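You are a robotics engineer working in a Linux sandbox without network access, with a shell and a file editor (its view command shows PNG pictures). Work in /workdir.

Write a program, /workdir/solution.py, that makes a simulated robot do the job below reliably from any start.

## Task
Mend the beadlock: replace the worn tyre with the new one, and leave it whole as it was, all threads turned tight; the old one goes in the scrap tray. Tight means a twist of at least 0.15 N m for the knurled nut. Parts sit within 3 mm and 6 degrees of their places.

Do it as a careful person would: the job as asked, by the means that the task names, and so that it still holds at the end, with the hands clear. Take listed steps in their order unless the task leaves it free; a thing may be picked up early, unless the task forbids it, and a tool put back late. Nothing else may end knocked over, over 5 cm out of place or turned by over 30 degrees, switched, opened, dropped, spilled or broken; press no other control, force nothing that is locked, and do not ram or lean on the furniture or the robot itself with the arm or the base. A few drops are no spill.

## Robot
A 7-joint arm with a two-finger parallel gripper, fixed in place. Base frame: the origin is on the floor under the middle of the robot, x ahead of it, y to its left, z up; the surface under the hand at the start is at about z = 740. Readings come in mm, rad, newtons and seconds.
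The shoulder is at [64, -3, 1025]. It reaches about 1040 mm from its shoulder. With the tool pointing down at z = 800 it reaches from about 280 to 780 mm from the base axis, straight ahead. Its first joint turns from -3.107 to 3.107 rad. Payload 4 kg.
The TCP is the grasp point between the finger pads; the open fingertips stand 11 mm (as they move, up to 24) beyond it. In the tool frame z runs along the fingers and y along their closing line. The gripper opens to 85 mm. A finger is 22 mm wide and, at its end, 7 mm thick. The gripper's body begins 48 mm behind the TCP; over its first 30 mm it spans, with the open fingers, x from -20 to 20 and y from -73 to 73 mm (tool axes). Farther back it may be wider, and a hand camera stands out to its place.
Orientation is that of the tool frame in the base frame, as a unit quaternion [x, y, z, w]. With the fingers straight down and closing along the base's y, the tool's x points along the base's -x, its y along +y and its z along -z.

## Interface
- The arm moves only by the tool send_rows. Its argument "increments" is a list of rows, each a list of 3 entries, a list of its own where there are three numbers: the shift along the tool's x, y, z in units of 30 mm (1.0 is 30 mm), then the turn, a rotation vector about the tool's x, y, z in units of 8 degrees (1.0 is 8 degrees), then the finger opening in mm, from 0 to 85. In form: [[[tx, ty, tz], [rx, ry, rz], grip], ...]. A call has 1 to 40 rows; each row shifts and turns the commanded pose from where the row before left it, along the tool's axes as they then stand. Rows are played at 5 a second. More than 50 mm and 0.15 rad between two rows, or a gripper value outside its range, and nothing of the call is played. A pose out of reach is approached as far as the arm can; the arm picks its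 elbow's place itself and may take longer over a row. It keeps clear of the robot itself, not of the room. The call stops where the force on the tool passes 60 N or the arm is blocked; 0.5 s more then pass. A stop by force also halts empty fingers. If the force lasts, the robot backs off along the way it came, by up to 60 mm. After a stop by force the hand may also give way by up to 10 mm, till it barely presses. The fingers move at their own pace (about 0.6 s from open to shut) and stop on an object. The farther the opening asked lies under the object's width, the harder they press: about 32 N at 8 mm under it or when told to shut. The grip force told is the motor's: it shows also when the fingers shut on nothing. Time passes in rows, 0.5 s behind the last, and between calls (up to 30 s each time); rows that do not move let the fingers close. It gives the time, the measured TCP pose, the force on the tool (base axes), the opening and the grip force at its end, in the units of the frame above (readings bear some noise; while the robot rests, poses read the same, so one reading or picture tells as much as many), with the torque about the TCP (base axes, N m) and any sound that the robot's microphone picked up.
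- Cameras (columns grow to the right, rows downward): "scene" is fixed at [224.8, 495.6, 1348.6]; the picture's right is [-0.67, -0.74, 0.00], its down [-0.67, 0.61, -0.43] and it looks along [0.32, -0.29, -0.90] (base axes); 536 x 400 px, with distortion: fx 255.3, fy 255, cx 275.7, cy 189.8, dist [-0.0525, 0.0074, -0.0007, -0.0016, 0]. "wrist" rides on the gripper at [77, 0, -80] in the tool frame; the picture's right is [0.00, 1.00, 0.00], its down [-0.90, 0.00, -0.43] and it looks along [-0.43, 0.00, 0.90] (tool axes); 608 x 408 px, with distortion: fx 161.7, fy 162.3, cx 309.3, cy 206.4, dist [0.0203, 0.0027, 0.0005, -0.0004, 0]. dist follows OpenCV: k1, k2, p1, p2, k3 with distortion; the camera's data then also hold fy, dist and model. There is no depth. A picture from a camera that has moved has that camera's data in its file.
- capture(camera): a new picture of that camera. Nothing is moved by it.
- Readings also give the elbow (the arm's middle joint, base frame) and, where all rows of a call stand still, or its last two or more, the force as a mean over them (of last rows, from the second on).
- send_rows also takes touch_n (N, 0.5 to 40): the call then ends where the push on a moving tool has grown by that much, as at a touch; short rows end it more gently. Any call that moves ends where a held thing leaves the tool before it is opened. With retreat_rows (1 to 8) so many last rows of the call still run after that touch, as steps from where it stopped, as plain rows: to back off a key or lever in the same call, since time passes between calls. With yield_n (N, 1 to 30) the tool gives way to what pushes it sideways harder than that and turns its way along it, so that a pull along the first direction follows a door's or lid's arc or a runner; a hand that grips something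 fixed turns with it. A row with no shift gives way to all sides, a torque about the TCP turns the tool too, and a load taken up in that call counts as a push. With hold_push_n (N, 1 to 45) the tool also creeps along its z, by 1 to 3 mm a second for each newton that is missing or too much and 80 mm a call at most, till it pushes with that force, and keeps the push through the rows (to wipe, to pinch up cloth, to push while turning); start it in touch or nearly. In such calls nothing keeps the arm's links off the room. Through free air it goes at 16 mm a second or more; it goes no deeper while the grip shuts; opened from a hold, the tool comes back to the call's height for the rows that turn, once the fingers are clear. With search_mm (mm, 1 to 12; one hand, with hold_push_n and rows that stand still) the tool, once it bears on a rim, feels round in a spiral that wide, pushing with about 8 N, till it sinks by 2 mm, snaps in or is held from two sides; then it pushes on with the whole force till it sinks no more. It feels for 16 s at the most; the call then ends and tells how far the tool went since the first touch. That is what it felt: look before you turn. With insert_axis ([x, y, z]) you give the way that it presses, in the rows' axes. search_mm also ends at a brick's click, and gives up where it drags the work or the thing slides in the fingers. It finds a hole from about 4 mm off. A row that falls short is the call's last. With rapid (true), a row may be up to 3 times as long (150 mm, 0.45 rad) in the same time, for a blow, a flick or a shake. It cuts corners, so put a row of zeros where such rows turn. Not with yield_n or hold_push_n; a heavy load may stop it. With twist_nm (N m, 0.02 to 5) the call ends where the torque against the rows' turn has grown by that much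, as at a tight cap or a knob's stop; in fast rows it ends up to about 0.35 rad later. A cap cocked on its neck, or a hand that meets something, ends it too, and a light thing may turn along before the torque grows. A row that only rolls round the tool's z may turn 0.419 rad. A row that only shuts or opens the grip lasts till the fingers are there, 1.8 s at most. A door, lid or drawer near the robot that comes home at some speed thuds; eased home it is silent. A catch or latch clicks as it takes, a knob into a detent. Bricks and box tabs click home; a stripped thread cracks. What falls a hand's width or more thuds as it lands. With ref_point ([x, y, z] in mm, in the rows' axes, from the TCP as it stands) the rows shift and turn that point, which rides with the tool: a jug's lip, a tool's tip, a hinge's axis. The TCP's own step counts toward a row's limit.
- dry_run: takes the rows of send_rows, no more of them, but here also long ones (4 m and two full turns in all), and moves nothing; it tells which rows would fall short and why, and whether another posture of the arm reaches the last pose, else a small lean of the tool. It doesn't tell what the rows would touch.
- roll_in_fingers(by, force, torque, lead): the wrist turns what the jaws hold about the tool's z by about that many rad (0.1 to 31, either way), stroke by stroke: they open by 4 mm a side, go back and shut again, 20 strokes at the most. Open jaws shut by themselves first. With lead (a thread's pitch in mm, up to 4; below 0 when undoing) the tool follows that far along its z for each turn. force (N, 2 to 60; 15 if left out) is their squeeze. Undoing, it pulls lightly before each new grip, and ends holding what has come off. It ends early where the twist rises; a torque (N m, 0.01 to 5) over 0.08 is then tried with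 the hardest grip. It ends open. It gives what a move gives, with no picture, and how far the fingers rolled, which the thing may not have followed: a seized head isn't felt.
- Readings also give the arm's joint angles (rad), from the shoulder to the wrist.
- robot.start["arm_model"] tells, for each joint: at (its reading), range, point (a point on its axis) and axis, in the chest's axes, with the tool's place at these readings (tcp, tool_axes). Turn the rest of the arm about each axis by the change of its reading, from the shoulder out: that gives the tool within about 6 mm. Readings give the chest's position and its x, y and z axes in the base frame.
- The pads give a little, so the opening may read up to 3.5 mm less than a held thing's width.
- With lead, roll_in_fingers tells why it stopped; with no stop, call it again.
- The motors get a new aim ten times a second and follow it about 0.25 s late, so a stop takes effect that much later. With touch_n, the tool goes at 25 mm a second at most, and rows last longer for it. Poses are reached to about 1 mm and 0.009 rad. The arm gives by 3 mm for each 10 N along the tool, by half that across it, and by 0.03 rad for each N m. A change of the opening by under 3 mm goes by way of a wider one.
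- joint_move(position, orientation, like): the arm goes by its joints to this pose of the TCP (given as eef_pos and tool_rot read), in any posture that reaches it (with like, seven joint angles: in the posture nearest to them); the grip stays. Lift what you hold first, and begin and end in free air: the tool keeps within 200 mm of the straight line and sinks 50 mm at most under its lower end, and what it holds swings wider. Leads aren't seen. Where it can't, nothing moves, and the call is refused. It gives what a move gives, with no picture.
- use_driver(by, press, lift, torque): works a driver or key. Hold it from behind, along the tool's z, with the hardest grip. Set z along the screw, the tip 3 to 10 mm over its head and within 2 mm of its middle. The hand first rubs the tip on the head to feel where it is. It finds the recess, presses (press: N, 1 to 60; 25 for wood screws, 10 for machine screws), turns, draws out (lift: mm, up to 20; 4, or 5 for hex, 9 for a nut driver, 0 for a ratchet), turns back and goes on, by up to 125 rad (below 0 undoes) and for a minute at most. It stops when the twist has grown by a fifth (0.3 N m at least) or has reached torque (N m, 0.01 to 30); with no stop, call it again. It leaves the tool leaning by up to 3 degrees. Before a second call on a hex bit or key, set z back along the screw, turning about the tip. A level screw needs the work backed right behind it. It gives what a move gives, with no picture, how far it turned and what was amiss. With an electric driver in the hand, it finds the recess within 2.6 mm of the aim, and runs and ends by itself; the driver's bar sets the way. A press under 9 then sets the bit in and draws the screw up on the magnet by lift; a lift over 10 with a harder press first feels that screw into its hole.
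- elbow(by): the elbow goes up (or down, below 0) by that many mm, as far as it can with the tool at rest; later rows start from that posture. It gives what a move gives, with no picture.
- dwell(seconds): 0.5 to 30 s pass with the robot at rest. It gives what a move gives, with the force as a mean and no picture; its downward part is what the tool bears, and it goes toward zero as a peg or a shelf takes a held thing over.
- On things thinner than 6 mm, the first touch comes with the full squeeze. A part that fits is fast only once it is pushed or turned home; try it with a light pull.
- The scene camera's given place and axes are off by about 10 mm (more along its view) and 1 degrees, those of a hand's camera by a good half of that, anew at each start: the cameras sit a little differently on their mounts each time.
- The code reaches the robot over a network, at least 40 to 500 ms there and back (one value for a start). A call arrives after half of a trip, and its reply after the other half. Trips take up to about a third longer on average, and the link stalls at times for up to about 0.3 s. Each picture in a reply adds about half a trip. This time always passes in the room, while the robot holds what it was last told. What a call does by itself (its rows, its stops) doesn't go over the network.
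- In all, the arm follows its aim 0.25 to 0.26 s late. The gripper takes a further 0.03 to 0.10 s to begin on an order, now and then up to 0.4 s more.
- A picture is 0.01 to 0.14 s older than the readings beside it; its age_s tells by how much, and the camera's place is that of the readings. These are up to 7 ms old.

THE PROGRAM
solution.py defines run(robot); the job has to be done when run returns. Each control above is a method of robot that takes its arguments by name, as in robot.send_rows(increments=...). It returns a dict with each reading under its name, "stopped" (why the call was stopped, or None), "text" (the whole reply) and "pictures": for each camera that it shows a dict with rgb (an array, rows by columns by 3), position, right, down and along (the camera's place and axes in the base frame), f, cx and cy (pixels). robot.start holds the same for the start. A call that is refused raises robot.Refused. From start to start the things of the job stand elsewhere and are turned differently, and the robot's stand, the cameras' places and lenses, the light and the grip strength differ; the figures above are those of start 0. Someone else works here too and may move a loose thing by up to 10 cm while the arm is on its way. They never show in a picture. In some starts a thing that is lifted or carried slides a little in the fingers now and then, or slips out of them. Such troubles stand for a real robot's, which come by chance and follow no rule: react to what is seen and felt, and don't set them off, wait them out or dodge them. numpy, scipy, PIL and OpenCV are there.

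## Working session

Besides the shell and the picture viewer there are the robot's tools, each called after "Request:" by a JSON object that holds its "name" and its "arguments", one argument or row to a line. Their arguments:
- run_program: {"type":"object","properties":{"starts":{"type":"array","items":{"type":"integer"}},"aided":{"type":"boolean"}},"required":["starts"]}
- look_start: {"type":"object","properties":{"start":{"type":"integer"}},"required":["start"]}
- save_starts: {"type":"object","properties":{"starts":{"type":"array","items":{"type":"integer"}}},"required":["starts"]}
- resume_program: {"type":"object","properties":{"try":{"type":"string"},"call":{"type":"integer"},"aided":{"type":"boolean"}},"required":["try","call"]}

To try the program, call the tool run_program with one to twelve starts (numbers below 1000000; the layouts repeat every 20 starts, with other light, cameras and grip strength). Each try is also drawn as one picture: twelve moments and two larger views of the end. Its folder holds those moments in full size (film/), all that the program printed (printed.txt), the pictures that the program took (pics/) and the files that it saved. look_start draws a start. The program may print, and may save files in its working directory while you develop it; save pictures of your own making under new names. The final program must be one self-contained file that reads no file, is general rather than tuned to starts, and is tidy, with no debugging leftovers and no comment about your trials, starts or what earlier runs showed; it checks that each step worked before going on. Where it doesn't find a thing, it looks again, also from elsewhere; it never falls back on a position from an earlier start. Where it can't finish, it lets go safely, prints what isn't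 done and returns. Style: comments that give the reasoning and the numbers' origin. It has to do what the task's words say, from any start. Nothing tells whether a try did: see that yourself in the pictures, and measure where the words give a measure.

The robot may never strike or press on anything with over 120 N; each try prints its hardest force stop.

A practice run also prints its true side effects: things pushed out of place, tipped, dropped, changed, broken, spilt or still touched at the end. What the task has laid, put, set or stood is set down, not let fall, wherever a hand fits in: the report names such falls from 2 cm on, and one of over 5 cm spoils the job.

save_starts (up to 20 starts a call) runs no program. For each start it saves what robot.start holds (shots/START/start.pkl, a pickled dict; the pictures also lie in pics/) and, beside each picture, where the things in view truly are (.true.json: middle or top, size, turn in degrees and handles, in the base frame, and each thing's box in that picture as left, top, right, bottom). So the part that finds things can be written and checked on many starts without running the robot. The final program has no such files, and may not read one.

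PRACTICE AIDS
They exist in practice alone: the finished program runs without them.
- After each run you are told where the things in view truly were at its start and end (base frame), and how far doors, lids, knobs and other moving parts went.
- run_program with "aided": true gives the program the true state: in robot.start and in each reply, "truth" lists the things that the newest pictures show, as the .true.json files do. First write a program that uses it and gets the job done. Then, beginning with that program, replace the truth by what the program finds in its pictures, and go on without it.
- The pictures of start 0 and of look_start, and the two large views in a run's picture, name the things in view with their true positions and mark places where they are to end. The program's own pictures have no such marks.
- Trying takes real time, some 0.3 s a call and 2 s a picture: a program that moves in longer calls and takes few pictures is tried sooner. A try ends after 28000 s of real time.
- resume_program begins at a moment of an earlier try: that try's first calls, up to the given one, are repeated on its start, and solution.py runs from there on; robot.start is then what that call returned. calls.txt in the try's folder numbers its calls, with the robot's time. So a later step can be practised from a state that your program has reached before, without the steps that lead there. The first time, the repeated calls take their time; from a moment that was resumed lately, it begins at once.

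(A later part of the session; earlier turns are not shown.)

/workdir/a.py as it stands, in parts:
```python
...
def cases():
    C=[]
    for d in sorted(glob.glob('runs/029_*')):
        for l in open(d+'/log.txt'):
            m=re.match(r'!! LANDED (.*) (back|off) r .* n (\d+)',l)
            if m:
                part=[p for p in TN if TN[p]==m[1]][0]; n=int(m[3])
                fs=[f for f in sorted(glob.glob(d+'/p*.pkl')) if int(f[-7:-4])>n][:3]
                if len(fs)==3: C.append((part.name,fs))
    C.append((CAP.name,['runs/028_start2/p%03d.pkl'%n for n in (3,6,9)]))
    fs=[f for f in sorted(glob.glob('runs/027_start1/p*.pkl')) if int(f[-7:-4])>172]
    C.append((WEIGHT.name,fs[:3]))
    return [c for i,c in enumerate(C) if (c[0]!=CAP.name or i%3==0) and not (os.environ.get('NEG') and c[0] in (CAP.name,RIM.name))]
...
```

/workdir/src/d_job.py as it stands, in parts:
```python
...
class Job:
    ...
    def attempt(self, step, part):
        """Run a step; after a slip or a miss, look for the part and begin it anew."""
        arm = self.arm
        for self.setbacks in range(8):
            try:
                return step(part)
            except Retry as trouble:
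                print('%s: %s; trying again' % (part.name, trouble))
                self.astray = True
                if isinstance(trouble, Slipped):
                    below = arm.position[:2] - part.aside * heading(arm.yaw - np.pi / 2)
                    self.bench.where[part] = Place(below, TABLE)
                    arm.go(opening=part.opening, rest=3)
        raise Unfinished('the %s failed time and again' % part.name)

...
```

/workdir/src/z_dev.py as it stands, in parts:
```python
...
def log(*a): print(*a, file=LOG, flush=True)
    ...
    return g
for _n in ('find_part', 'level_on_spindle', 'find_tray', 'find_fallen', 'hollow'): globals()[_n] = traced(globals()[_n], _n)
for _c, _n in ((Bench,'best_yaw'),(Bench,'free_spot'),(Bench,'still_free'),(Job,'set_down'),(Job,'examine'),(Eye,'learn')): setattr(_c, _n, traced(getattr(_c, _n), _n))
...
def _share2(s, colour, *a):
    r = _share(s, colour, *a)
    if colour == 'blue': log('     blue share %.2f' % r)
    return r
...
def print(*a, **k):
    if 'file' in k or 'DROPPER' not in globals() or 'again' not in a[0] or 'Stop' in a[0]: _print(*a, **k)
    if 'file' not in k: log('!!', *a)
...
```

Request:
{"name": "run_program", "arguments": {
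  "starts": [0,1,2,3,4,5],
  "aided": true
}}

```text
start 0: the program ran to its end; ended at 828 s after 319 calls; force stops 0; side effects: none; picture: runs/031_start0/film.png
truly, at the start (base frame, mm): inner rim middle [330.0, 517.0, 772.0], turned 0.0 degrees; new tyre middle [197.0, 461.0, 762.0], turned 83.0 degrees; outer rim middle [330.0, 517.0, 806.0], turned 0.0 degrees; knurled nut middle [330.0, 517.0, 830.0], turned 0.0 degrees; hub cap middle [330.0, 517.0, 842.0], turned 0.0 degrees; worn tyre middle [330.0, 517.0, 785.0], turned 0.0 degrees; scrap tray top [503.0, 573.0, 744.0], turned 35.0 degrees
truly, at the end (base frame, mm): inner rim middle [330.0, 517.0, 772.0], turned 1.0 degrees; new tyre middle [197.0, 461.0, 762.0], turned 83.0 degrees; outer rim middle [258.0, 353.0, 751.0], turned 4.0 degrees; brass hub weight middle [398.0, 417.0, 743.0], turned -11.0 degrees; knurled nut middle [226.0, 577.0, 745.0], turned -142.0 degrees; hub cap middle [331.0, 397.0, 746.0], turned -29.0 degrees; worn tyre middle [336.0, 520.0, 791.0], turned 0.0 degrees; scrap tray top [503.0, 573.0, 744.0], turned 35.0 degrees; scrap tray middle [503.0, 573.0, 753.0], turned 35.0 degrees; leaflet middle [407.0, 851.0, 873.0], turned 10.0 degrees; green jerry can middle [694.0, 567.0, 764.0], turned -7.0 degrees; thumb nut middle [707.0, 497.0, 748.0], turned 0.0 degrees
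Stopped: the worn tyre failed time and again.  Not done: put the worn tyre in the scrap tray, put on the new tyre, put on the outer rim, put on the brass weight, put on the knurled nut, put on the hub cap.

start 1: the program ran to its end; ended at 755 s after 250 calls; force stops 0; side effects: none; picture: runs/031_start1/film.png
truly, at the start (base frame, mm): inner rim middle [417.0, -430.0, 772.0], turned -90.0 degrees; new tyre middle [455.0, -267.0, 762.0], turned 5.0 degrees; outer rim middle [417.0, -430.0, 806.0], turned -90.0 degrees; knurled nut middle [417.0, -430.0, 830.0], turned -90.0 degrees; hub cap middle [417.0, -430.0, 842.0], turned -90.0 degrees; worn tyre middle [417.0, -430.0, 785.0], turned -90.0 degrees; scrap tray top [474.0, -613.0, 744.0], turned -55.0 degrees
truly, at the end (base frame, mm): inner rim middle [417.0, -430.0, 772.0], turned -90.0 degrees; new tyre middle [455.0, -267.0, 762.0], turned 5.0 degrees; outer rim middle [417.0, -430.0, 806.0], turned -90.0 degrees; brass hub weight middle [419.0, -429.0, 843.0], turned -139.0 degrees; knurled nut middle [314.0, -442.0, 745.0], turned 29.0 degrees; hub cap middle [346.0, -526.0, 746.0], turned -101.0 degrees; worn tyre middle [417.0, -430.0, 785.0], turned -90.0 degrees; scrap tray top [474.0, -613.0, 744.0], turned -55.0 degrees; scrap tray middle [474.0, -613.0, 753.0], turned -55.0 degrees; green jerry can middle [467.0, -794.0, 764.0], turned -97.0 degrees; thumb nut middle [397.0, -807.0, 748.0], turned -90.0 degrees; sand ladder middle [333.0, -820.0, 752.0], turned -90.0 degrees; ladder rest middle [302.0, -820.0, 745.0], turned -90.0 degrees; sand ladder middle [271.0, -820.0, 752.0], turned -90.0 degrees; red jerry can middle [460.0, -860.0, 764.0], turned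 -86.0 degrees; thumb nut middle [397.0, -865.0, 748.0], turned -90.0 degrees
knurled nut: it lies badly; laying it flat
Stopped: the brass weight was not found.  Not done: take off the brass weight, take off the outer rim, put the worn tyre in the scrap tray, put on the new tyre, put on the outer rim, put on the brass weight, put on the knurled nut, put on the hub cap.

start 2: the program ran to its end; ended at 732 s after 239 calls; force stops 0; side effects: none; picture: runs/031_start2/film.png
truly, at the start (base frame, mm): new tyre middle [136.0, 694.0, 762.0], turned -175.0 degrees; outer rim middle [230.0, 567.0, 806.0], turned 0.0 degrees; knurled nut middle [230.0, 567.0, 830.0], turned 0.0 degrees; hub cap middle [230.0, 567.0, 842.0], turned 0.0 degrees; worn tyre middle [230.0, 567.0, 785.0], turned 0.0 degrees; scrap tray top [398.0, 659.0, 744.0], turned 34.0 degrees
truly, at the end (base frame, mm): inner rim middle [230.0, 567.0, 772.0], turned 0.0 degrees; new tyre middle [136.0, 694.0, 762.0], turned -175.0 degrees; outer rim middle [230.0, 567.0, 806.0], turned 0.0 degrees; brass hub weight middle [230.0, 567.0, 820.0], turned -3.0 degrees; knurled nut middle [158.0, 470.0, 745.0], turned -63.0 degrees; hub cap middle [229.0, 447.0, 746.0], turned -34.0 degrees; worn tyre middle [230.0, 567.0, 785.0], turned 0.0 degrees; scrap tray top [398.0, 659.0, 744.0], turned 34.0 degrees; scrap tray middle [398.0, 659.0, 753.0], turned 34.0 degrees; green jerry can middle [594.0, 617.0, 764.0], turned -7.0 degrees; thumb nut middle [607.0, 547.0, 748.0], turned 0.0 degrees; sand ladder middle [620.0, 483.0, 752.0], turned 0.0 degrees; ladder rest middle [620.0, 452.0, 745.0], turned 0.0 degrees; sand ladder middle [620.0, 421.0, 752.0], turned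 0.0 degrees; red jerry can middle [660.0, 610.0, 764.0], turned 4.0 degrees; thumb nut middle [665.0, 547.0, 748.0], turned 0.0 degrees
Stopped: the brass weight was not found.  Not done: take off the brass weight, take off the outer rim, put the worn tyre in the scrap tray, put on the new tyre, put on the outer rim, put on the brass weight, put on the knurled nut, put on the hub cap.

start 3: the program ran to its end; ended at 841 s after 334 calls; force stops 0; side effects: none; picture: runs/031_start3/film.png
truly, at the start (base frame, mm): inner rim middle [417.0, -330.0, 772.0], turned -90.0 degrees; new tyre middle [472.0, -186.0, 762.0], turned -95.0 degrees; outer rim middle [417.0, -330.0, 806.0], turned -90.0 degrees; brass hub weight middle [417.0, -330.0, 820.0], turned -90.0 degrees; knurled nut middle [417.0, -330.0, 830.0], turned -90.0 degrees; hub cap middle [417.0, -330.0, 842.0], turned -90.0 degrees; worn tyre middle [417.0, -330.0, 785.0], turned -90.0 degrees; scrap tray top [359.0, -487.0, 744.0], turned -96.0 degrees; red fuse middle [509.0, 179.0, 756.0], turned -90.0 degrees; narrow terminal plug middle [565.0, 183.0, 758.0], turned -90.0 degrees; relay middle [619.0, 187.0, 761.0], turned -90.0 degrees; fuse holder middle [567.0, 217.0, 747.0], turned -90.0 degrees; blue fuse middle [509.0, 255.0, 756.0], turned -90.0 degrees; wide terminal plug middle [565.0, 243.0, 758.0], turned -90.0 degrees; radio module middle [619.0, 245.0, 754.0], turned -90.0 degrees
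truly, at the end (base frame, mm): inner rim middle [417.0, -330.0, 772.0], turned -89.0 degrees; new tyre middle [418.0, -330.0, 785.0], turned -114.0 degrees; outer rim middle [543.0, -288.0, 751.0], turned -93.0 degrees; brass hub weight middle [357.0, -226.0, 743.0], turned -127.0 degrees; knurled nut middle [297.0, -330.0, 745.0], turned -142.0 degrees; hub cap middle [489.0, -427.0, 746.0], turned 10.0 degrees; worn tyre middle [358.0, -489.0, 766.0], turned -102.0 degrees; scrap tray top [359.0, -487.0, 744.0], turned -96.0 degrees; scrap tray middle [359.0, -487.0, 753.0], turned -96.0 degrees; sand ladder middle [271.0, -720.0, 752.0], turned -90.0 degrees; sand ladder middle [333.0, -720.0, 752.0], turned -90.0 degrees; ladder rest middle [302.0, -720.0, 745.0], turned -90.0 degrees; thumb nut middle [397.0, -707.0, 748.0], turned -90.0 degrees; green jerry can middle [467.0, -694.0, 764.0], turned -97.0 degrees; thumb nut middle [397.0, -765.0, 748.0], turned -90.0 degrees; blue jerry can middle [517.0, -760.0, 764.0], turned -81.0 degrees
Stopped: the outer rim was not found.  Not done: put on the outer rim, put on the brass weight, put on the knurled nut, put on the hub cap.

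start 4: the program ran to its end; ended at 754 s after 286 calls; force stops 0; side effects: none; picture: runs/031_start4/film.png
truly, at the start (base frame, mm): new tyre middle [180.0, 515.0, 762.0], turned 168.0 degrees; outer rim middle [330.0, 467.0, 806.0], turned 0.0 degrees; knurled nut middle [330.0, 467.0, 830.0], turned 0.0 degrees; hub cap middle [330.0, 467.0, 842.0], turned 0.0 degrees; worn tyre middle [330.0, 467.0, 785.0], turned 0.0 degrees; scrap tray top [486.0, 518.0, 744.0], turned 9.0 degrees; red fuse middle [-179.0, 559.0, 756.0], turned 0.0 degrees; narrow terminal plug middle [-183.0, 615.0, 758.0], turned 0.0 degrees
truly, at the end (base frame, mm): inner rim middle [330.0, 467.0, 772.0], turned 2.0 degrees; new tyre middle [189.0, 533.0, 762.0], turned 152.0 degrees; outer rim middle [418.0, 363.0, 751.0], turned -14.0 degrees; brass hub weight middle [227.0, 406.0, 743.0], turned 34.0 degrees; knurled nut middle [367.0, 318.0, 746.0], turned 146.0 degrees; hub cap middle [381.0, 289.0, 746.0], turned -121.0 degrees; worn tyre middle [328.0, 362.0, 767.0], turned -150.0 degrees; scrap tray top [486.0, 518.0, 744.0], turned 9.0 degrees; scrap tray middle [486.0, 518.0, 753.0], turned 9.0 degrees; leaflet middle [385.0, 761.0, 873.0], turned 7.0 degrees
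hub cap: it lies badly; laying it flat
brass weight: it lies badly; laying it flat
Stopped: the worn tyre was not found.  Not done: put the worn tyre in the scrap tray, put on the new tyre, put on the outer rim, put on the brass weight, put on the knurled nut, put on the hub cap.

start 5: the program ran to its end; ended at 610 s after 198 calls; force stops 0; side effects: none; picture: runs/031_start5/film.png
truly, at the start (base frame, mm): new tyre middle [278.0, 477.0, 762.0], turned 26.0 degrees; outer rim middle [430.0, 517.0, 806.0], turned 0.0 degrees; brass hub weight middle [430.0, 517.0, 820.0], turned 0.0 degrees; knurled nut middle [430.0, 517.0, 830.0], turned 0.0 degrees; hub cap middle [430.0, 517.0, 842.0], turned 0.0 degrees; worn tyre middle [430.0, 517.0, 785.0], turned 0.0 degrees; scrap tray top [594.0, 423.0, 744.0], turned 5.0 degrees
truly, at the end (base frame, mm): inner rim middle [430.0, 517.0, 772.0], turned 0.0 degrees; new tyre middle [278.0, 477.0, 762.0], turned 26.0 degrees; outer rim middle [265.0, 576.0, 751.0], turned 23.0 degrees; brass hub weight middle [327.0, 577.0, 743.0], turned 61.0 degrees; knurled nut middle [372.0, 427.0, 745.0], turned -161.0 degrees; worn tyre middle [430.0, 517.0, 785.0], turned 0.0 degrees; leaflet middle [475.0, 791.0, 873.0], turned -3.0 degrees; scrap tray middle [594.0, 423.0, 753.0], turned 5.0 degrees; fuse holder middle [-117.0, 667.0, 747.0], turned 0.0 degrees
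brass weight: it lies badly; laying it flat
outer rim: it lies badly; laying it flat
Stopped: there is no free place for the outer rim.  Not done: take off the outer rim, put the worn tyre in the scrap tray, put on the new tyre, put on the outer rim, put on the brass weight, put on the knurled nut, put on the hub cap.
```

```bash
cd /workdir && cat > rv.py <<'E'
"""compact view of recoveries: rv.py 031 [start] """
import sys,glob,re
NM={'hub cap':'cap','knurled nut':'nut','brass weight':'wgt','outer rim':'rim','new tyre':'new','worn tyre':'worn'}
for d in sorted(glob.glob('runs/%s_start%s'%(sys.argv[1],sys.argv[2] if len(sys.argv)>2 else '*')),key=lambda x:int(x.split('start')[1])):
    print('==',d[5:]); truth={}; n=0; sc=[]; ax=None; hol=[]; out=[]
    for l in open(d+'/log.txt'):
        l=l.rstrip()
        m=re.match(r'(\d+) ',l)
        if m: n=int(m[1])
        if ' PIC ' in l:
            for k,c,t in re.findall(r'(\w+)\[([^\]]*)\] y-?\d+ t(\w+)',l): truth[k]=([int(x) for x in c.split(',')],t)
        if 'learn' in l and '[' in l: ax=[float(x) for x in re.findall(r'\[([^\]]*)\]',l)[-1].split()]
        if 'hollow' in l: hol.append(l.split('=')[1].strip())
        if 'find_fallen' in l:
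            name=[k for k in NM if k in l][0]; r=re.search(r'= \(([^)]*)\) ([\d.]+)',l); sc.append(r[2]); last=r[1]
            t=truth.get(NM[name]); x=[float(v) for v in re.split('[,; ]',r[1])[:2]]
            if t and ((x[0]-t[0][0])**2+(x[1]-t[0][1])**2)**.5>6: sc[-1]+='x'
        if 'examine' in l or ('Stopped' in l and sc):
            t=truth.get(NM[name]); r=((t[0][0]-ax[0])**2+(t[0][1]-ax[1])**2)**.5 if t else -1
            out.append('  %d %s true %s r%.0f t%s | %s %s %s'%(n,NM[name],t and t[0],r,t and t[1],l.split('= ')[1].split(')')[0]+')' if 'examine' in l else last,' '.join(sc[:8]),'h'+'/'.join(hol[-2:]) if hol else '')); sc=[]; hol=[]
        if l.startswith('!!') and 'slipped' not in l: out.append('  %d %s'%(n,l[3:].split('Not done')[0].replace('; trying again','')))
        if 'blue share' in l and float(l.split()[-1])>0.1: out.append(l)
    print('\n'.join(out[:int(sys.argv[3]) if len(sys.argv)>3 else 14]))
E
python3 rv.py 031
```

```text
== 031_start0
  99 rim true [330, 517, 806] r1 t0 | (330.5,516.9;795.7) 0.61 0.61 
  155 worn true [336, 520, 791] r6 t14 | (335.6,520.3;767.1 tilt 13 az 31) 0.51 0.51 
  160 worn tyre: a finger met something
  181 worn true [336, 520, 791] r6 t14 | (335.7,520.3;767.0 tilt 11 az 33) 0.50 0.52 
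  186 worn tyre: a finger met something
  207 worn true [336, 520, 791] r6 t14 | (335.3,520.0;767.1 tilt 12 az 29) 0.52 0.52 
  212 worn tyre: a finger met something
  233 worn true [336, 520, 791] r6 t14 | (335.5,520.3;767.1 tilt 13 az 34) 0.53 0.53 
  238 worn tyre: a finger met something
  259 worn true [336, 520, 791] r6 t14 | (335.5,520.4;767.1 tilt 12 az 37) 0.52 0.53 
  264 worn tyre: a finger met something
  285 worn true [336, 520, 791] r6 t14 | (335.6,520.3;766.6 tilt 12 az 31) 0.51 0.54 
  290 worn tyre: a finger met something
  311 worn true [336, 520, 791] r6 t14 | (335.7,520.3;767.1 tilt 12 az 36) 0.53 0.53 
== 031_start1
  66 nut true [393, -425, 820] r25 t41 | (392.7,-424.8;816.7 tilt 41 az 162) 0.59 0.58 
  66 knurled nut: it lies badly; laying it flat
  98 nut true [314, -442, 745] r104 t0 | (314.1,-442.0;740.0) 0.80 0.79 
  248 wgt true [419, -429, 843] r2 t38 | 412.5,-634.3;770.1 tilt 88 az 37 0.46x 0.30x 0.46x 0.32x 0.51x 0.38x 0.49x 0.37x 
  248 Stopped: the brass weight was not found.  
== 031_start2
  66 nut true [184, 496, 745] r85 t0 | (184.5,495.7;740.0) 0.69 0.71 
  237 wgt true [230, 567, 820] r0 t0 | 479.7,651.8;761.9 tilt 77 az 34 0.48x 0.31x 0.47x 0.30x 0.48x 0.31x 0.48x 0.35x 
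  237 Stopped: the brass weight was not found.  
== 031_start3
  45 cap true [417, -330, 844] r0 t0 | (417.0,-330.3;838.8) 0.63 0.62 h-0.06/0.27
  95 nut true [332, -332, 745] r85 t0 | (332.0,-332.0;740.0) 0.67 0.70 
  141 wgt true [372, -251, 743] r91 t0 | (371.5,-251.2;740.0) 0.68 0.70 
  214 worn true [418, -330, 785] r1 t0 | (417.0,-330.3;759.6) 0.48 0.49 
  332 rim true [543, -288, 751] r133 t0 | 498.6,-311.4;767.2 tilt 50 az 36 0.48 0.37 0.16x 0.19x 0.27x 0.17x 0.18x 
  332 Stopped: the outer rim was not found.  
== 031_start4
  45 cap true [350, 346, 748] r122 t90 | (349.8,346.5;743.2 tilt 90 az -50) 0.78 0.70 h-0.01/0.31
  45 hub cap: it lies badly; laying it flat
  76 cap true [381, 289, 746] r185 t0 | (381.6,288.8;740.0) 0.73 0.64 h-0.01/0.27
  129 wgt true [299, 451, 811] r35 t0 | (299.2,451.2;808.0) 0.66 0.58 
  129 brass weight: it lies badly; laying it flat
  164 wgt true [227, 406, 743] r120 t0 | (227.4,406.1;740.0) 0.69 0.68 
  223 worn true [305, 391, 793] r80 t90 | (305.4,389.8;770.4 tilt 90 az 46) 0.45 0.52 
  228 worn tyre: a finger met something
  284 worn true [328, 362, 767] r105 t172 | 346.7,359.0;734.1 tilt 23 az -24 0.40 0.39 0.27x 0.26x 0.21x 0.25x 0.19x 
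  284 Stopped: the worn tyre was not found.  
== 031_start5
  45 cap true [432, 413, 746] r104 t0 | (432.1,413.4;740.0) 0.81 0.70 h-0.09/0.27
  80 nut true [372, 427, 745] r107 t0 | (372.3,427.4;740.0) 0.79 0.80 
  111 wgt true [407, 529, 811] r26 t1 | (406.9,528.6;807.8) 0.65 0.54 
  111 brass weight: it lies badly; laying it flat
  146 wgt true [327, 577, 743] r119 t0 | (327.0,577.3;740.0) 0.68 0.66 
  178 rim true [437, 501, 829] r17 t59 | (435.8,505.8;820.7 tilt 59 az -68) 0.63 0.60 
  178 outer rim: it lies badly; laying it flat
  194 Stopped: there is no free place for the outer rim.  
```

```bash
cd /workdir; cat mk.sh; wc -l src/*.py; cat src/a_head.py src/b_vision.py
```

```text
#!/bin/bash
cd /workdir
case "$1" in
 final) cat src/[a-d]_*.py > solution.py;;
 drop) cat src/[a-d]_*.py src/y_drop.py src/z_dev.py > solution.py;;
 *) cat src/[a-d]_*.py src/z_dev.py > solution.py;;
esac
python3 -m py_compile solution.py; wc -l solution.py
  119 src/a_head.py
  443 src/b_vision.py
  160 src/c_arm.py
  652 src/d_job.py
   43 src/x_exp1.py
   11 src/x_exp2.py
   35 src/y_drop.py
   85 src/z_dev.py
 1548 total
"""Mend the beadlock wheel: take the stack apart, change the tyre, build it up again.

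The wheel stands on a threaded spindle.  From the top: hub cap (snapped on),
knurled nut (threaded), brass weight, outer rim, tyre, inner rim (all loose).
Lengths are in mm, angles in rad, forces in N, and places in the base frame.
"""
from collections import namedtuple

import cv2
import numpy as np
from scipy import ndimage
from scipy.optimize import least_squares
from scipy.spatial.transform import Rotation

# ---------------------------------------------------------------- the things
# Heights and diameters are the parts' own dimensions; they say nothing about
# where anything stands, which always comes from the pictures.
TABLE = 740.0                 # given with the task
SPINDLE_TOP = TABLE + 105.0
RING_Z = TABLE + 68.0         # upper face of the outer rim's red ring, on the wheel

# outline: (radius, height) of the circles whose hull is the part's silhouette.
# hole: radius of the opening in its upper face, or in the rim's ring.
# seat: height of its underside on the wheel.
# hold: TCP above its underside.  The fingertips reach 23 to 24 mm beyond the
#   TCP, so that they end 1 mm above the table; on the rim they hold the hub.
# width: what the jaws read on it.  opening: the jaws' gap for passing over it.
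# aside, lean: a tyre is 104 mm across and the jaws open to 85, so they pinch its
#   wall, off its middle, and lean outward to keep the hand off the spindle.
Part = namedtuple('Part', 'name colour outline hole seat hold width opening aside lean',
                  defaults=(0.0, 0.0))
CAP = Part('hub cap', 'red', ((8.5, 0), (8.5, 11), (7, 13)), 0, TABLE + 96, 25.5, 17, 40)
NUT = Part('knurled nut', 'dark', ((15, 0), (15, 11)), 3.3, TABLE + 84, 25.0, 29.5, 46)
WEIGHT = Part('brass weight', 'yellow', ((13, 0), (13, 7)), 3.3, TABLE + 77, 25.0, 25.5, 44)
RIM = Part('outer rim', 'red', ((29, 10), (29, 13)), 22.7, TABLE + 55, 36.0, 20, 33)
NEW = Part('new tyre', 'dark', ((44, 1), (50, 6), (52, 13), (52, 31), (50, 38), (44, 43)),
           26, TABLE + 23, 45.5, 31.5, 48, 42.3, np.radians(15))
WORN = NEW._replace(name='worn tyre')
SMALL = (CAP, NUT, WEIGHT)             # the jaws span these
THREAD_START = NUT.seat + 6.5          # the nut's underside when it first meets the thread
TRAY_SIZE = np.array([150.0, 136.0])   # outer size at the lip
TRAY_FLOOR, TRAY_LIP = TABLE + 4.0, TABLE + 26.0

SHOULDER, SHOULDER_Z = np.array([64.0, -3.0]), 1025.0      # given with the task
CAMERA_OUT = 77.0                      # the hand camera's place along the tool's x
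CARRY = TABLE + 165.0                  # TCP height at which a held tyre clears the spindle by 14
UP, UPRIGHT = np.array([0.0, 0.0, 1.0]), (0.0, 0.0)

# A part's middle, and the height of its underside.  One that has fallen may be
# tilted about its middle from there, so that its top points along `axis`.
Place = namedtuple('Place', 'xy base axis', defaults=(UP,))


def at(xy, z):
    return np.array([xy[0], xy[1], z], float)


def heading(angle):
    return np.stack([np.cos(angle), np.sin(angle)], -1)


def bearing(xy):
    """Direction of a place as seen from the shoulder."""
    return float(np.arctan2(xy[1] - SHOULDER[1], xy[0] - SHOULDER[0]))


def wrap(angle):
    return (angle + np.pi) % (2 * np.pi) - np.pi


def gap(a, b):
    return float(np.hypot(a[0] - b[0], a[1] - b[1]))


def unit(v):
    return v / np.maximum(np.linalg.norm(v, axis=-1, keepdims=True), 1e-9)


def radius(part):
    return max(r for r, _ in part.outline)


def height(part):
    return max(z for _, z in part.outline)


def centre_of(part, place):
    return at(place.xy, place.base + height(part) / 2)


def half_height(part, axis):
    """How far the part reaches above and below its middle when it is tilted."""
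    return (radius(part) * np.hypot(axis[..., 0], axis[..., 1])
            + height(part) / 2 * np.abs(axis[..., 2]))


def fingertip(width):
    """How far the fingertips stand beyond the TCP: 24 mm shut, 11 mm wide open."""
    return float(np.interp(width, [17, 30, 45, 60, 85], [24.2, 23.4, 21.8, 18.9, 11.0]))


def tool_axes(yaw, tilt=UPRIGHT):
    """Fingers down with the camera's side towards `yaw`, then tilted about the tool's x and y.

    The first tilt leans the hand towards its +y; the second raises the camera's side.
    """
    c, s = np.cos(yaw), np.sin(yaw)
    upright = np.array([[c, s, 0], [s, -c, 0], [0, 0, -1.0]])
    return upright @ Rotation.from_rotvec([*tilt, 0]).as_matrix()


def grip_pose(part, place, yaw):
    """The TCP's place and the hand's tilt when it holds the part at that place."""
    tipped = unit(np.cross(UP, place.axis)) * np.arccos(place.axis[2])
    offset = at(part.aside * heading(yaw - np.pi / 2), part.hold - height(part) / 2)
    return (centre_of(part, place) + Rotation.from_rotvec(tipped).apply(offset),
            (tipped @ tool_axes(yaw))[:2] + [part.lean, 0])


# -------------------------------------------------------------------- seeing
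def stated_pose(picture):
    axes = np.array([picture['right'], picture['down'], picture['along']], float).T
    return np.array(picture['position'], float), Rotation.from_matrix(axes).as_matrix()


def pick(image, uv):
    """The image's values between its pixels, and 0 outside it; uv is (rows, columns, 2)."""
    uv = np.clip(uv, -1e4, 1e4).astype(np.float32)
    return cv2.remap(image, uv[..., 0], uv[..., 1], cv2.INTER_LINEAR)


class View:
    """A picture with the lens and the pose of the camera that took it."""

    def __init__(self, picture, position, axes):
        self.rgb = picture['rgb'].astype(np.float32)
        self.lens = np.array([[picture['f'], 0, picture['cx']],
                              [0, picture.get('fy', picture['f']), picture['cy']], [0, 0, 1.0]])
        self.dist = np.array(picture.get('dist', np.zeros(5)), float)
        self.nominal = position, axes
        self.position, self.axes = position, axes
        self.clear = np.ones(self.rgb.shape[:2], np.float32)   # 0 where the hand is in the way

    def correct(self, error):
        """Apply the mount's error: three shifts and three turns, in the camera's axes."""
        position, axes = self.nominal
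        self.position = position + axes @ error[:3]
        self.axes = axes @ Rotation.from_rotvec(error[3:6]).as_matrix()

    def project(self, points):
        d = (np.asarray(points, float) - self.position) @ self.axes
        depth = np.maximum(d[..., 2], 1e-3)
        x, y = d[..., 0] / depth, d[..., 1] / depth
        k1, k2, p1, p2, k3 = self.dist
        r2 = np.minimum(x * x + y * y, 6.0)     # the polynomial only holds within the picture
        k = 1 + r2 * (k1 + r2 * (k2 + r2 * k3))
        x, y = (x * k + 2 * p1 * x * y + p2 * (r2 + 2 * np.minimum(x * x, 6.0)),
                y * k + 2 * p2 * x * y + p1 * (r2 + 2 * np.minimum(y * y, 6.0)))
        return np.stack([x, y], -1) * np.diag(self.lens)[:2] + self.lens[:2, 2]

    def onto(self, points, z):
        """Where the sight lines through these points meet the level z."""
        d = points - self.position
        return (self.position + d * ((z - self.position[2]) / d[..., 2:]))[..., :2]

    def sample(self, image, xy, z):
        """The image's values at the places xy (rows, columns, 2) of the level z."""
        return pick(image, self.project(np.dstack([xy, np.full(xy.shape[:2], z)])))

    def share(self, colour, xy, z, inner, outer):
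        """How much of a ring at the level z shows this colour, of what is visible of it."""
        ring = xy + np.linspace(inner, outer, 8)[:, None, None] * heading(np.arange(63) / 10)
        clear = self.sample(self.clear, ring, z)
        return float((self.sample(self.shade[colour], ring, z) * clear).sum()
                     / max(clear.sum(), 40))

    def hide(self, points):
        """Rule out the part of the picture that the hull of these points covers."""
        hull = cv2.convexHull(np.clip(self.project(points), -3000, 3000).astype(np.int32))
        cv2.fillConvexPoly(self.clear, hull, 0)
        cv2.polylines(self.clear, [hull], True, 0, 5)

    def hide_hand(self, position, axes, width):
        """Fingers 22 wide, body 40 by 146 from 48 mm behind the TCP, as the task gives them."""
        half, tip = width / 2, fingertip(width)
        for side in (-1, 1):
            pad = [(12, half, tip), (12, half + 8, tip), (12, half, tip - 40),
                   (12, half + 12, tip - 40)]
            link = [(14, half, tip - 36), (16, half + 22, tip - 36), (20, 75, -48),
                    (20, 75, -70), (20, min(half, 12), -48)]
            body = [(22, 0, -46), (22, 75, -46), (40, 0, -78), (40, 75, -78)]
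            for piece in (pad, link, body):
                corners = np.array([(s * x, side * y, z) for x, y, z in piece for s in (-1, 1)])
                self.hide(position + corners @ axes.T)

    def hide_part(self, part, place):
        turn = heading(np.arange(21) * 0.3)
        self.hide(np.vstack([np.c_[place.xy + (r + 2) * turn, np.full(21, place.base + z)]
                             for r, z in part.outline]))


def grid(centre, half, step):
    ticks = np.arange(-half, half + step / 2, step)
    return np.dstack(np.meshgrid(centre[0] + ticks, centre[1] + ticks))


def band(inner, outer, step):
    """Kernel that takes the mean over a ring."""
    n = int(outer / step) + 1
    r = np.hypot(*np.mgrid[-n:n + 1, -n:n + 1]) * step
    kernel = ((r >= inner) & (r <= outer)).astype(np.float32)
    return kernel / kernel.sum()


def smooth(image, kernel):
    return cv2.filter2D(image, -1, kernel, borderType=cv2.BORDER_CONSTANT)


def ramp(value, low, high):
    return np.clip((value - low) / (high - low), 0, 1).astype(np.float32)


def peaks(score, places, apart, count):
    """The best `count` local maxima, as (score, place)."""
    score, found = score.copy(), []
    for _ in range(count):
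        k = np.unravel_index(score.argmax(), score.shape)
        found.append((float(score[k]), places[k]))
        score[np.linalg.norm(places - places[k], axis=2) < apart] = -np.inf
    return found


def shades(rgb, wood):
    """How much each pixel shows each colour that matters here, from 0 to 1.

    Colours are logarithmic ratios to the table's wood, which takes out the light
    and the camera's colour cast.  Each ramp starts above the wood's own grain and
    shadows and ends at the thing's colour under glare.
    """
    r, g, b = np.moveaxis(np.log((rgb + 8) / (wood + 8)), -1, 0)
    blue = ramp(b - r, 0.7, 1.0) * ramp(b, -0.7, -0.4)
    yellow = ramp(g - b, 0.10, 0.35) * ramp(r - g, 0.35, 0.2) * ramp(r, -0.9, -0.6)
    shining_brass = ramp(g, 0.15, 0.30) * ramp(g - b, -0.15, 0.0) * ramp(r - g, -0.02, -0.08)
    lit_red = ramp(r - g, 0.12, 0.40) * ramp(g - b, 0.45, 0.25) * ramp(r, -1.0, -0.7)
    return {'red': np.maximum(lit_red, ramp(r - g, 0.7, 1.0)),     # in shade it is purer
            'yellow': np.maximum(yellow, shining_brass),
            'dark': ramp(r, -0.30, -0.65) * (1 - blue),
            'blue': blue,
            'white': ((r - g > -0.17) & (g - b < -0.11) & (g > -0.3)).astype(np.float32),
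            'wood': ((np.abs(r - g) < 0.10) & (np.abs(g - b) < 0.13)
                     & (np.abs(g) < 0.5)).astype(np.float32)}


def trace(view, image, points, normals, z, reach):
    """Find the edge within `reach` of each point of the level z, along its normal.

    Returns the edge's distance from each point, and where an edge was seen.
    """
    step = 0.25
    t = np.arange(-reach - 1, reach + 1 + step / 2, step)
    line = points[:, None] + normals[:, None] * t[None, :, None]
    profile = view.sample(image, line, z)
    fall = -ndimage.gaussian_filter1d(profile, 2.5, axis=1, order=1, mode='nearest')
    rows, k = np.arange(len(points)), fall[:, 4:-4].argmax(1) + 4
    before, peak, after = fall[rows, k - 1], fall[rows, k], fall[rows, k + 1]
    seen = (peak > before) & (peak >= after) & (view.sample(view.clear, line, z).min(1) > 0.99)
    if seen.any():
        seen &= peak > max(0.35 * np.median(peak[seen]), 0.005)
    vertex = 0.5 * (before - after) / np.minimum(before - 2 * peak + after, -1e-9)
    return t[k] + step * np.clip(vertex, -1, 1), seen


def silhouette(view, part, xy, base, normals):
    """Points of the part's silhouette as the camera casts it on its middle level."""
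    r, z = np.array(part.outline, float).T
    level = base + z.mean()
    scale = (level - view.position[2]) / (base + z - view.position[2])
    centres = view.position[:2] + np.outer(scale, xy - view.position[:2])
    k = (normals @ centres.T + r * scale).argmax(1)
    return centres[k] + normals * (r * scale)[k, None], level


Fit = namedtuple('Fit', 'xy share swell')


def fit_outline(view, part, xy, base):
    """Slide the part's silhouette onto the edges in the picture.

    share: how much of the visible silhouette lies on an edge, 0 if too little shows.
    swell: how much larger than the part's the radius came out.
    """
    normals = heading(np.linspace(0, 2 * np.pi, 60, endpoint=False))
    design = np.c_[normals, np.ones(len(normals))]
    slack = 0.8 + 0.02 * radius(part)       # knurls and tread blocks roughen the edge
    # Shadows count as somewhat dark too, so dark things are traced by plain brightness.
    image = -np.log(view.rgb[..., 0] + 8) if part.colour == 'dark' else view.shade[part.colour]
    xy, swell, share = np.array(xy, float), 0.0, 0.0
    for reach in (4 * slack, 3 * slack, 2 * slack):
        points, level = silhouette(view, part, xy, base, normals)
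        offset, seen = trace(view, image, points, normals, level, reach)
        if seen.sum() < 20:
            return Fit(xy, 0.0, 0.0)
        shift = least_squares(lambda x: design[seen] @ x - offset[seen], np.zeros(3),
                              loss='cauchy', f_scale=slack / 2).x
        xy, swell = xy + shift[:2], shift[2]
        visible = view.sample(view.clear, points[None], level)[0] > 0.99
        share = np.sum(seen & (np.abs(design @ shift - offset) < slack)) / max(visible.sum(), 40)
    return Fit(xy, float(share), float(swell))


def fits(fit, part):
    return fit.share > 0.5 and abs(fit.swell) < 2 + 0.04 * radius(part)


def find_part(view, part, near, within, shun):
    """The Place of a part that lies flat on the table or in the tray, or None.

    A ring of its colour with none of that colour around it is a candidate; the
    silhouette then has to fit.  White around it would be a print on the leaflet.
    `shun` lists (place, distance) to leave out.
    """
    r = radius(part)
    step, margin = max(1.0, r / 20), 2 + 0.15 * r
    level = TABLE + np.mean([z for _, z in part.outline])
    places = grid(near, within + r + 3 * margin, step)
    clear = view.sample(view.clear, places, level)
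    colour = view.sample(view.shade[part.colour], places, level) * clear
    body, around = band(part.hole + step, r - 1, step), band(r + margin, r + 2.5 * margin, step)
    score = (smooth(colour, body) / np.maximum(smooth(clear, body), 0.7)
             - smooth(colour, around) / np.maximum(smooth(clear, around), 0.3))
    score[np.linalg.norm(places - near, axis=2) > within] = 0
    for place, distance in shun:
        score[np.linalg.norm(places - place, axis=2) < distance] = 0
    for value, xy in peaks(score, places, r, 4):
        if value > 0.4 and view.share('white', xy, level, r + margin, r + 2.5 * margin) < 0.5:
            in_tray = view.share('yellow', xy, level, r + margin, r + 1.5 * margin) > 0.6
            base = TRAY_FLOOR if in_tray else TABLE
            fit = fit_outline(view, part, xy, base)
            if fits(fit, part):
                return Place(fit.xy, base)
    return None


def level_on_spindle(view, part, axis):
    """Height of the underside of a part that is on the spindle, or None.

    The camera has to look from the side.  The part's middle is where the sight
    line through it crosses the spindle's axis.
    """
    distance = gap(axis, view.position)
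    away = (axis - view.position[:2]) / distance
    for base in np.arange(part.seat, SPINDLE_TOP, 4):
        fit = fit_outline(view, part, axis, base)
        miss = fit.xy - axis
        if fits(fit, part) and abs(miss @ [-away[1], away[0]]) < 2.5:
            below = view.position[2] - base - np.mean([z for _, z in part.outline])
            return base + below * (1 - distance / (distance + miss @ away))
    return None


def edge_marks(view, colour, corners, reach):
    """Marks along closed polygons, one per row of `corners`, `reach` pixels to either side.

    Returns each mark's weight, how much of an edge runs along it, and how much of
    the colour shows inside and outside it.  Contrast counts only as far as it is
    greater across the mark than along it, so that a tread's pattern counts little.
    """
    corners = view.project(corners)
    chords = np.roll(corners, -1, 1) - corners
    marks = np.hstack([corners + chords / 4, corners + 3 * chords / 4])
    chords = np.hstack([chords, chords])
    along = unit(chords) * reach
    out = along[..., ::-1] * [1, -1]
    logs = np.log(view.rgb + 8)
    across, lengthwise = [np.abs(pick(logs, marks + d) - pick(logs, marks - d)).max(2)
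                          for d in (out, along)]
    edge = np.maximum(across - lengthwise, 0)
    length = np.linalg.norm(chords, axis=2)
    weight = length / length.sum(1, keepdims=True)
    weight *= pick(view.clear, marks - out) * pick(view.clear, marks + out)
    return (weight, edge / (edge + 0.2),
            pick(view.shade[colour], marks - out), pick(view.shade[colour], marks + out))


def pose_scores(views, part, centres, axes, slack):
    """How well the part's silhouette and its hole fit the views, for many poses at once."""
    r, z = (np.array(part.outline, float) - [0, height(part) / 2]).T
    circle = heading(np.arange(24) * np.pi / 12)
    good = seen = 0
    for view in views:
        distance = np.linalg.norm(centres - view.position, axis=1)[:, None, None]
        reach = np.maximum(slack * view.lens[0, 0] / distance, 1)
        sight = unit(centres - view.position)
        side = unit(np.cross(view.axes[:, 1], sight))
        # The silhouette is where planes through the camera touch the part.
        normals = circle @ np.stack([side, np.cross(sight, side)], 1)
        normals = unit(normals - sight[:, None] * radius(part) / distance)
        axial = normals @ axes[:, :, None]
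        radial = normals - axial * axes[:, None]
        k = (axial * z + np.linalg.norm(radial, axis=2, keepdims=True) * r).argmax(2)[..., None]
        outline = centres[:, None] + z[k] * axes[:, None] + r[k] * unit(radial)
        weight, edge, inside, outside = edge_marks(view, part.colour, outline, reach)
        # Mostly by edges, since the nut may lie on a tyre as dark as itself.
        good += (weight * inside * (0.7 * edge + 0.3 * (1 - outside))).sum(1)
        seen += weight.sum(1)
        if part.hole:                  # it tells the tilt, which a disc's silhouette hardly does
            face = -axes * np.sign(np.sum(axes * sight, 1, keepdims=True))
            side = unit(np.cross(face, sight))
            hole = part.hole * circle @ np.stack([side, np.cross(side, face)], 1)
            hole += (centres + height(part) / 2 * face)[:, None]
            weight, edge, _, outside = edge_marks(view, part.colour, hole, reach)
            good += (weight * edge * outside).sum(1) / 2
            seen += weight.sum(1) / 2
    return good / np.maximum(seen, 0.6 * len(views))


def find_fallen(views, part, cells, ground):
    """The best fitting Place of a part that may lie anyhow, with its score.

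    `ground` is the top of what stands on each of the cells, and 0 where the part
    cannot be.  Poses are drawn at random, a third each flat, on edge and between,
    resting on the table, on that top, or between.  Those with the part's colour
    are then bettered by ever smaller random steps.
    """
    rng, n, size = np.random.default_rng(0), 200000, radius(part)
    step = cells[1, 1] - cells[0, 0]
    k = rng.integers(np.sum(ground > 0), size=n)
    tilt, lift = rng.uniform(-1, 2, (2, n)).clip(0, 1) * [[np.pi / 2], [1]]
    axes = np.c_[np.sin(tilt)[:, None] * heading(rng.uniform(0, 2 * np.pi, n)), np.cos(tilt)]
    centres = np.c_[cells[ground > 0][k] + step * rng.uniform(-0.5, 0.5, (n, 2)),
                    TABLE + lift * (ground[ground > 0][k] - TABLE) + half_height(part, axes)]
    side = unit(np.cross(axes, [0.6, 0.8, 0.01]))
    spokes = np.stack([side, np.cross(axes, side), -side, np.cross(side, axes)], 1)
    wall = (centres[:, None] + (part.hole + size) / 2 * spokes).reshape(1000, -1, 3)
    colour = sum(pick((view.shade[part.colour] - 0.5) * view.clear, view.project(wall))
                 for view in views).reshape(n, 4).sum(1)
    best = np.argsort(-colour)[:20000]
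    centres, axes = centres[best], axes[best]
    score = pose_scores(views, part, centres, axes, 0.2 * size)
    for count, spread in ((150, 0.2), (80, 0.15), (40, 0.1), (20, 0.07), (10, 0.04), (5, 0.02)):
        best, tries = np.argsort(-score)[:count], 6000 // count
        noise = rng.normal(size=(2, count, tries, 3)) * rng.uniform(0, spread, (count, tries, 1))
        centres = (centres[best, None] + size * noise[0]).reshape(-1, 3)
        axes = unit(axes[best, None] + 3 * noise[1]).reshape(-1, 3)
        under = ndimage.map_coordinates(ground, ((centres[:, :2] - cells[0, 0]) / step).T[::-1],
                                        order=0)
        possible = (under > 0) & (centres[:, 2] + 0.3 * size > under)      # not inside a thing
        score = pose_scores(views, part, centres, axes, spread * size) * possible
        best = score.reshape(count, tries).argmax(1) + tries * np.arange(count)
        centres, axes, score = centres[best], axes[best], score[best]
    k = score.argmax()
    axis = axes[k] * np.sign(axes[k, 2])
    if part == CAP and hollow(views, centres[k], axis) > hollow(views, centres[k], -axis):
        axis = -axis
    return Place(centres[k, :2], centres[k, 2] - height(part) / 2, axis), float(score[k])


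def hollow(views, centre, end):
    """How much darker this end of the cap is in its middle than around it.

    The closed end gives under 0.15 and the open end over 0.4.  An end that no
    view shows counts as in between.
    """
    face = centre + height(CAP) / 2 * end
    view = max(views, key=lambda view: unit(view.position - face) @ end)
    if unit(view.position - face) @ end < 0.15:
        return 0.27
    side = unit(np.cross(end, [0.6, 0.8, 0.01]))
    circle = heading(np.arange(21) * 0.3) @ np.stack([side, np.cross(end, side)])
    rings = pick(view.rgb[..., 0], view.project(face + np.multiply.outer([0.5, 2, 5.5], circle)))
    return 1 - rings[:2].min() / max(np.percentile(rings[2], 30), 1)


Tray = namedtuple('Tray', 'xy angle')      # its middle and the direction of its long side


def find_tray(view, near, within):
    """The yellow tray, or None.

    Pixels that are hidden, or dark like a tyre in the tray, count for nothing.
    The score is about the share of the tray that shows, less what contradicts it.
    """
    step, level = 2.5, TRAY_LIP - 3
    places = grid(near, within + 115, step)
    clear = view.sample(view.clear, places, level)
    yellow = view.sample(view.shade['yellow'], places, level) * clear
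    other = np.maximum(clear - yellow - view.sample(view.shade['dark'], places, level), 0)
    offsets, best, tray = grid((0, 0), 115, step), 0.3, None
    outside = np.linalg.norm(places - near, axis=2) > within
    for angle in np.radians(np.arange(0, 180, 4)):
        sides = np.abs(offsets @ heading(np.array([angle, angle + np.pi / 2])).T)
        beyond = (sides - TRAY_SIZE / 2).max(2)
        inside = (beyond < 0).astype(np.float32)
        edge = ((beyond >= 0) & (beyond < 12)).astype(np.float32)
        score = (smooth(yellow - 2 * other, inside) - 2 * smooth(yellow, edge)) / inside.sum()
        score[outside] = 0
        k = np.unravel_index(score.argmax(), score.shape)
        if score[k] > best:
            best, tray = score[k], Tray(places[k], angle)
    return tray


def wheel_candidates(view, near, within):
    """Places that look like the whole wheel from above: a red ring in a dark tyre.

    The wheels printed on the leaflet have half the size, and score far lower.
    """
    step = 2.0
    places = grid(near, within + 70, step)
    rgb = view.sample(view.rgb, places, RING_Z) + 8
    r, g, b = np.moveaxis(np.log(rgb), -1, 0)
    red = ramp(np.minimum(r - g, r - 2 * g + b), 0.08, 0.35)
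    tyre = band(35, 47, step)
    darker = smooth(g, band(58, 68, step)) - smooth(g, tyre)
    brighter_hub = smooth(r, band(0, 28, step)) - smooth(r, tyre)
    score = ((smooth(red, band(23, 29, step)) - smooth(red, tyre)).clip(0)
             * ramp(darker, 0, 0.5) * ramp(brighter_hub, 0, 0.4))
    score *= smooth(view.sample(view.clear, places, RING_Z), band(0, 50, step)) > 0.8
    return peaks(score, places, 60, 3)


def calibrate(views, guesses, error):
    """Find the spindle's axis and the hand camera's mounting error together.

    The mount is off by several mm.  Seen with the hand turned different ways, that
    error turns with the hand while the wheel stays, which tells the two apart.
    The marks are both edges of the red ring, with radii of about 29 and 23 mm.
    Returns the error, the axis and the median misfit of the edge points.
    """
    normals = heading(np.linspace(0, 2 * np.pi, 90, endpoint=False))
    radii = np.array([29.0, 22.7])
    x = np.r_[error, np.mean(guesses, 0), radii]
    for reach in (3.0, 1.5, 1.2):
        marks = []
        for view, centre in zip(views, guesses):
            redness = (view.rgb[..., 0] - view.rgb[..., 1]) / 100
            for k, sign in ((8, 1), (9, -1)):
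                points = centre + x[k] * normals
                offset, seen = trace(view, redness, points, sign * normals, RING_Z, reach)
                edge = np.c_[points + sign * normals * offset[:, None], np.full(90, RING_Z)]
                for z, r in ((NUT.seat, 17), (CAP.seat, 17), (CAP.seat + height(CAP), 11)):
                    seen &= np.linalg.norm(view.onto(edge, z) - centre, axis=1) > r   # hidden
                marks.append((view, k, (edge[seen] - view.position) @ view.axes))
        if min(len(rays) for _, _, rays in marks) < 20:
            return x[:6], x[6:8], np.inf

        def misfit(x):
            errors = []
            for view, k, rays in marks:
                view.correct(x[:6])
                hits = view.onto(view.position + rays @ view.axes.T, RING_Z)
                errors.append(np.linalg.norm(hits - x[6:8], axis=1) - x[k])
            # Weighed as edges good to 0.3 mm, a mount to 6 mm and half a degree.
            return np.concatenate(errors + [x[:3] * 0.3 / 6, x[3:6] * 0.3 / 0.008,
                                            3 * (x[8:] - radii)])

        x = least_squares(misfit, x, loss='soft_l1', f_scale=0.3, x_scale='jac').x
        residual = float(np.median(np.abs(misfit(x))))
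        guesses = [x[6:8]] * len(views)
    return x[:6], x[6:8], residual
```

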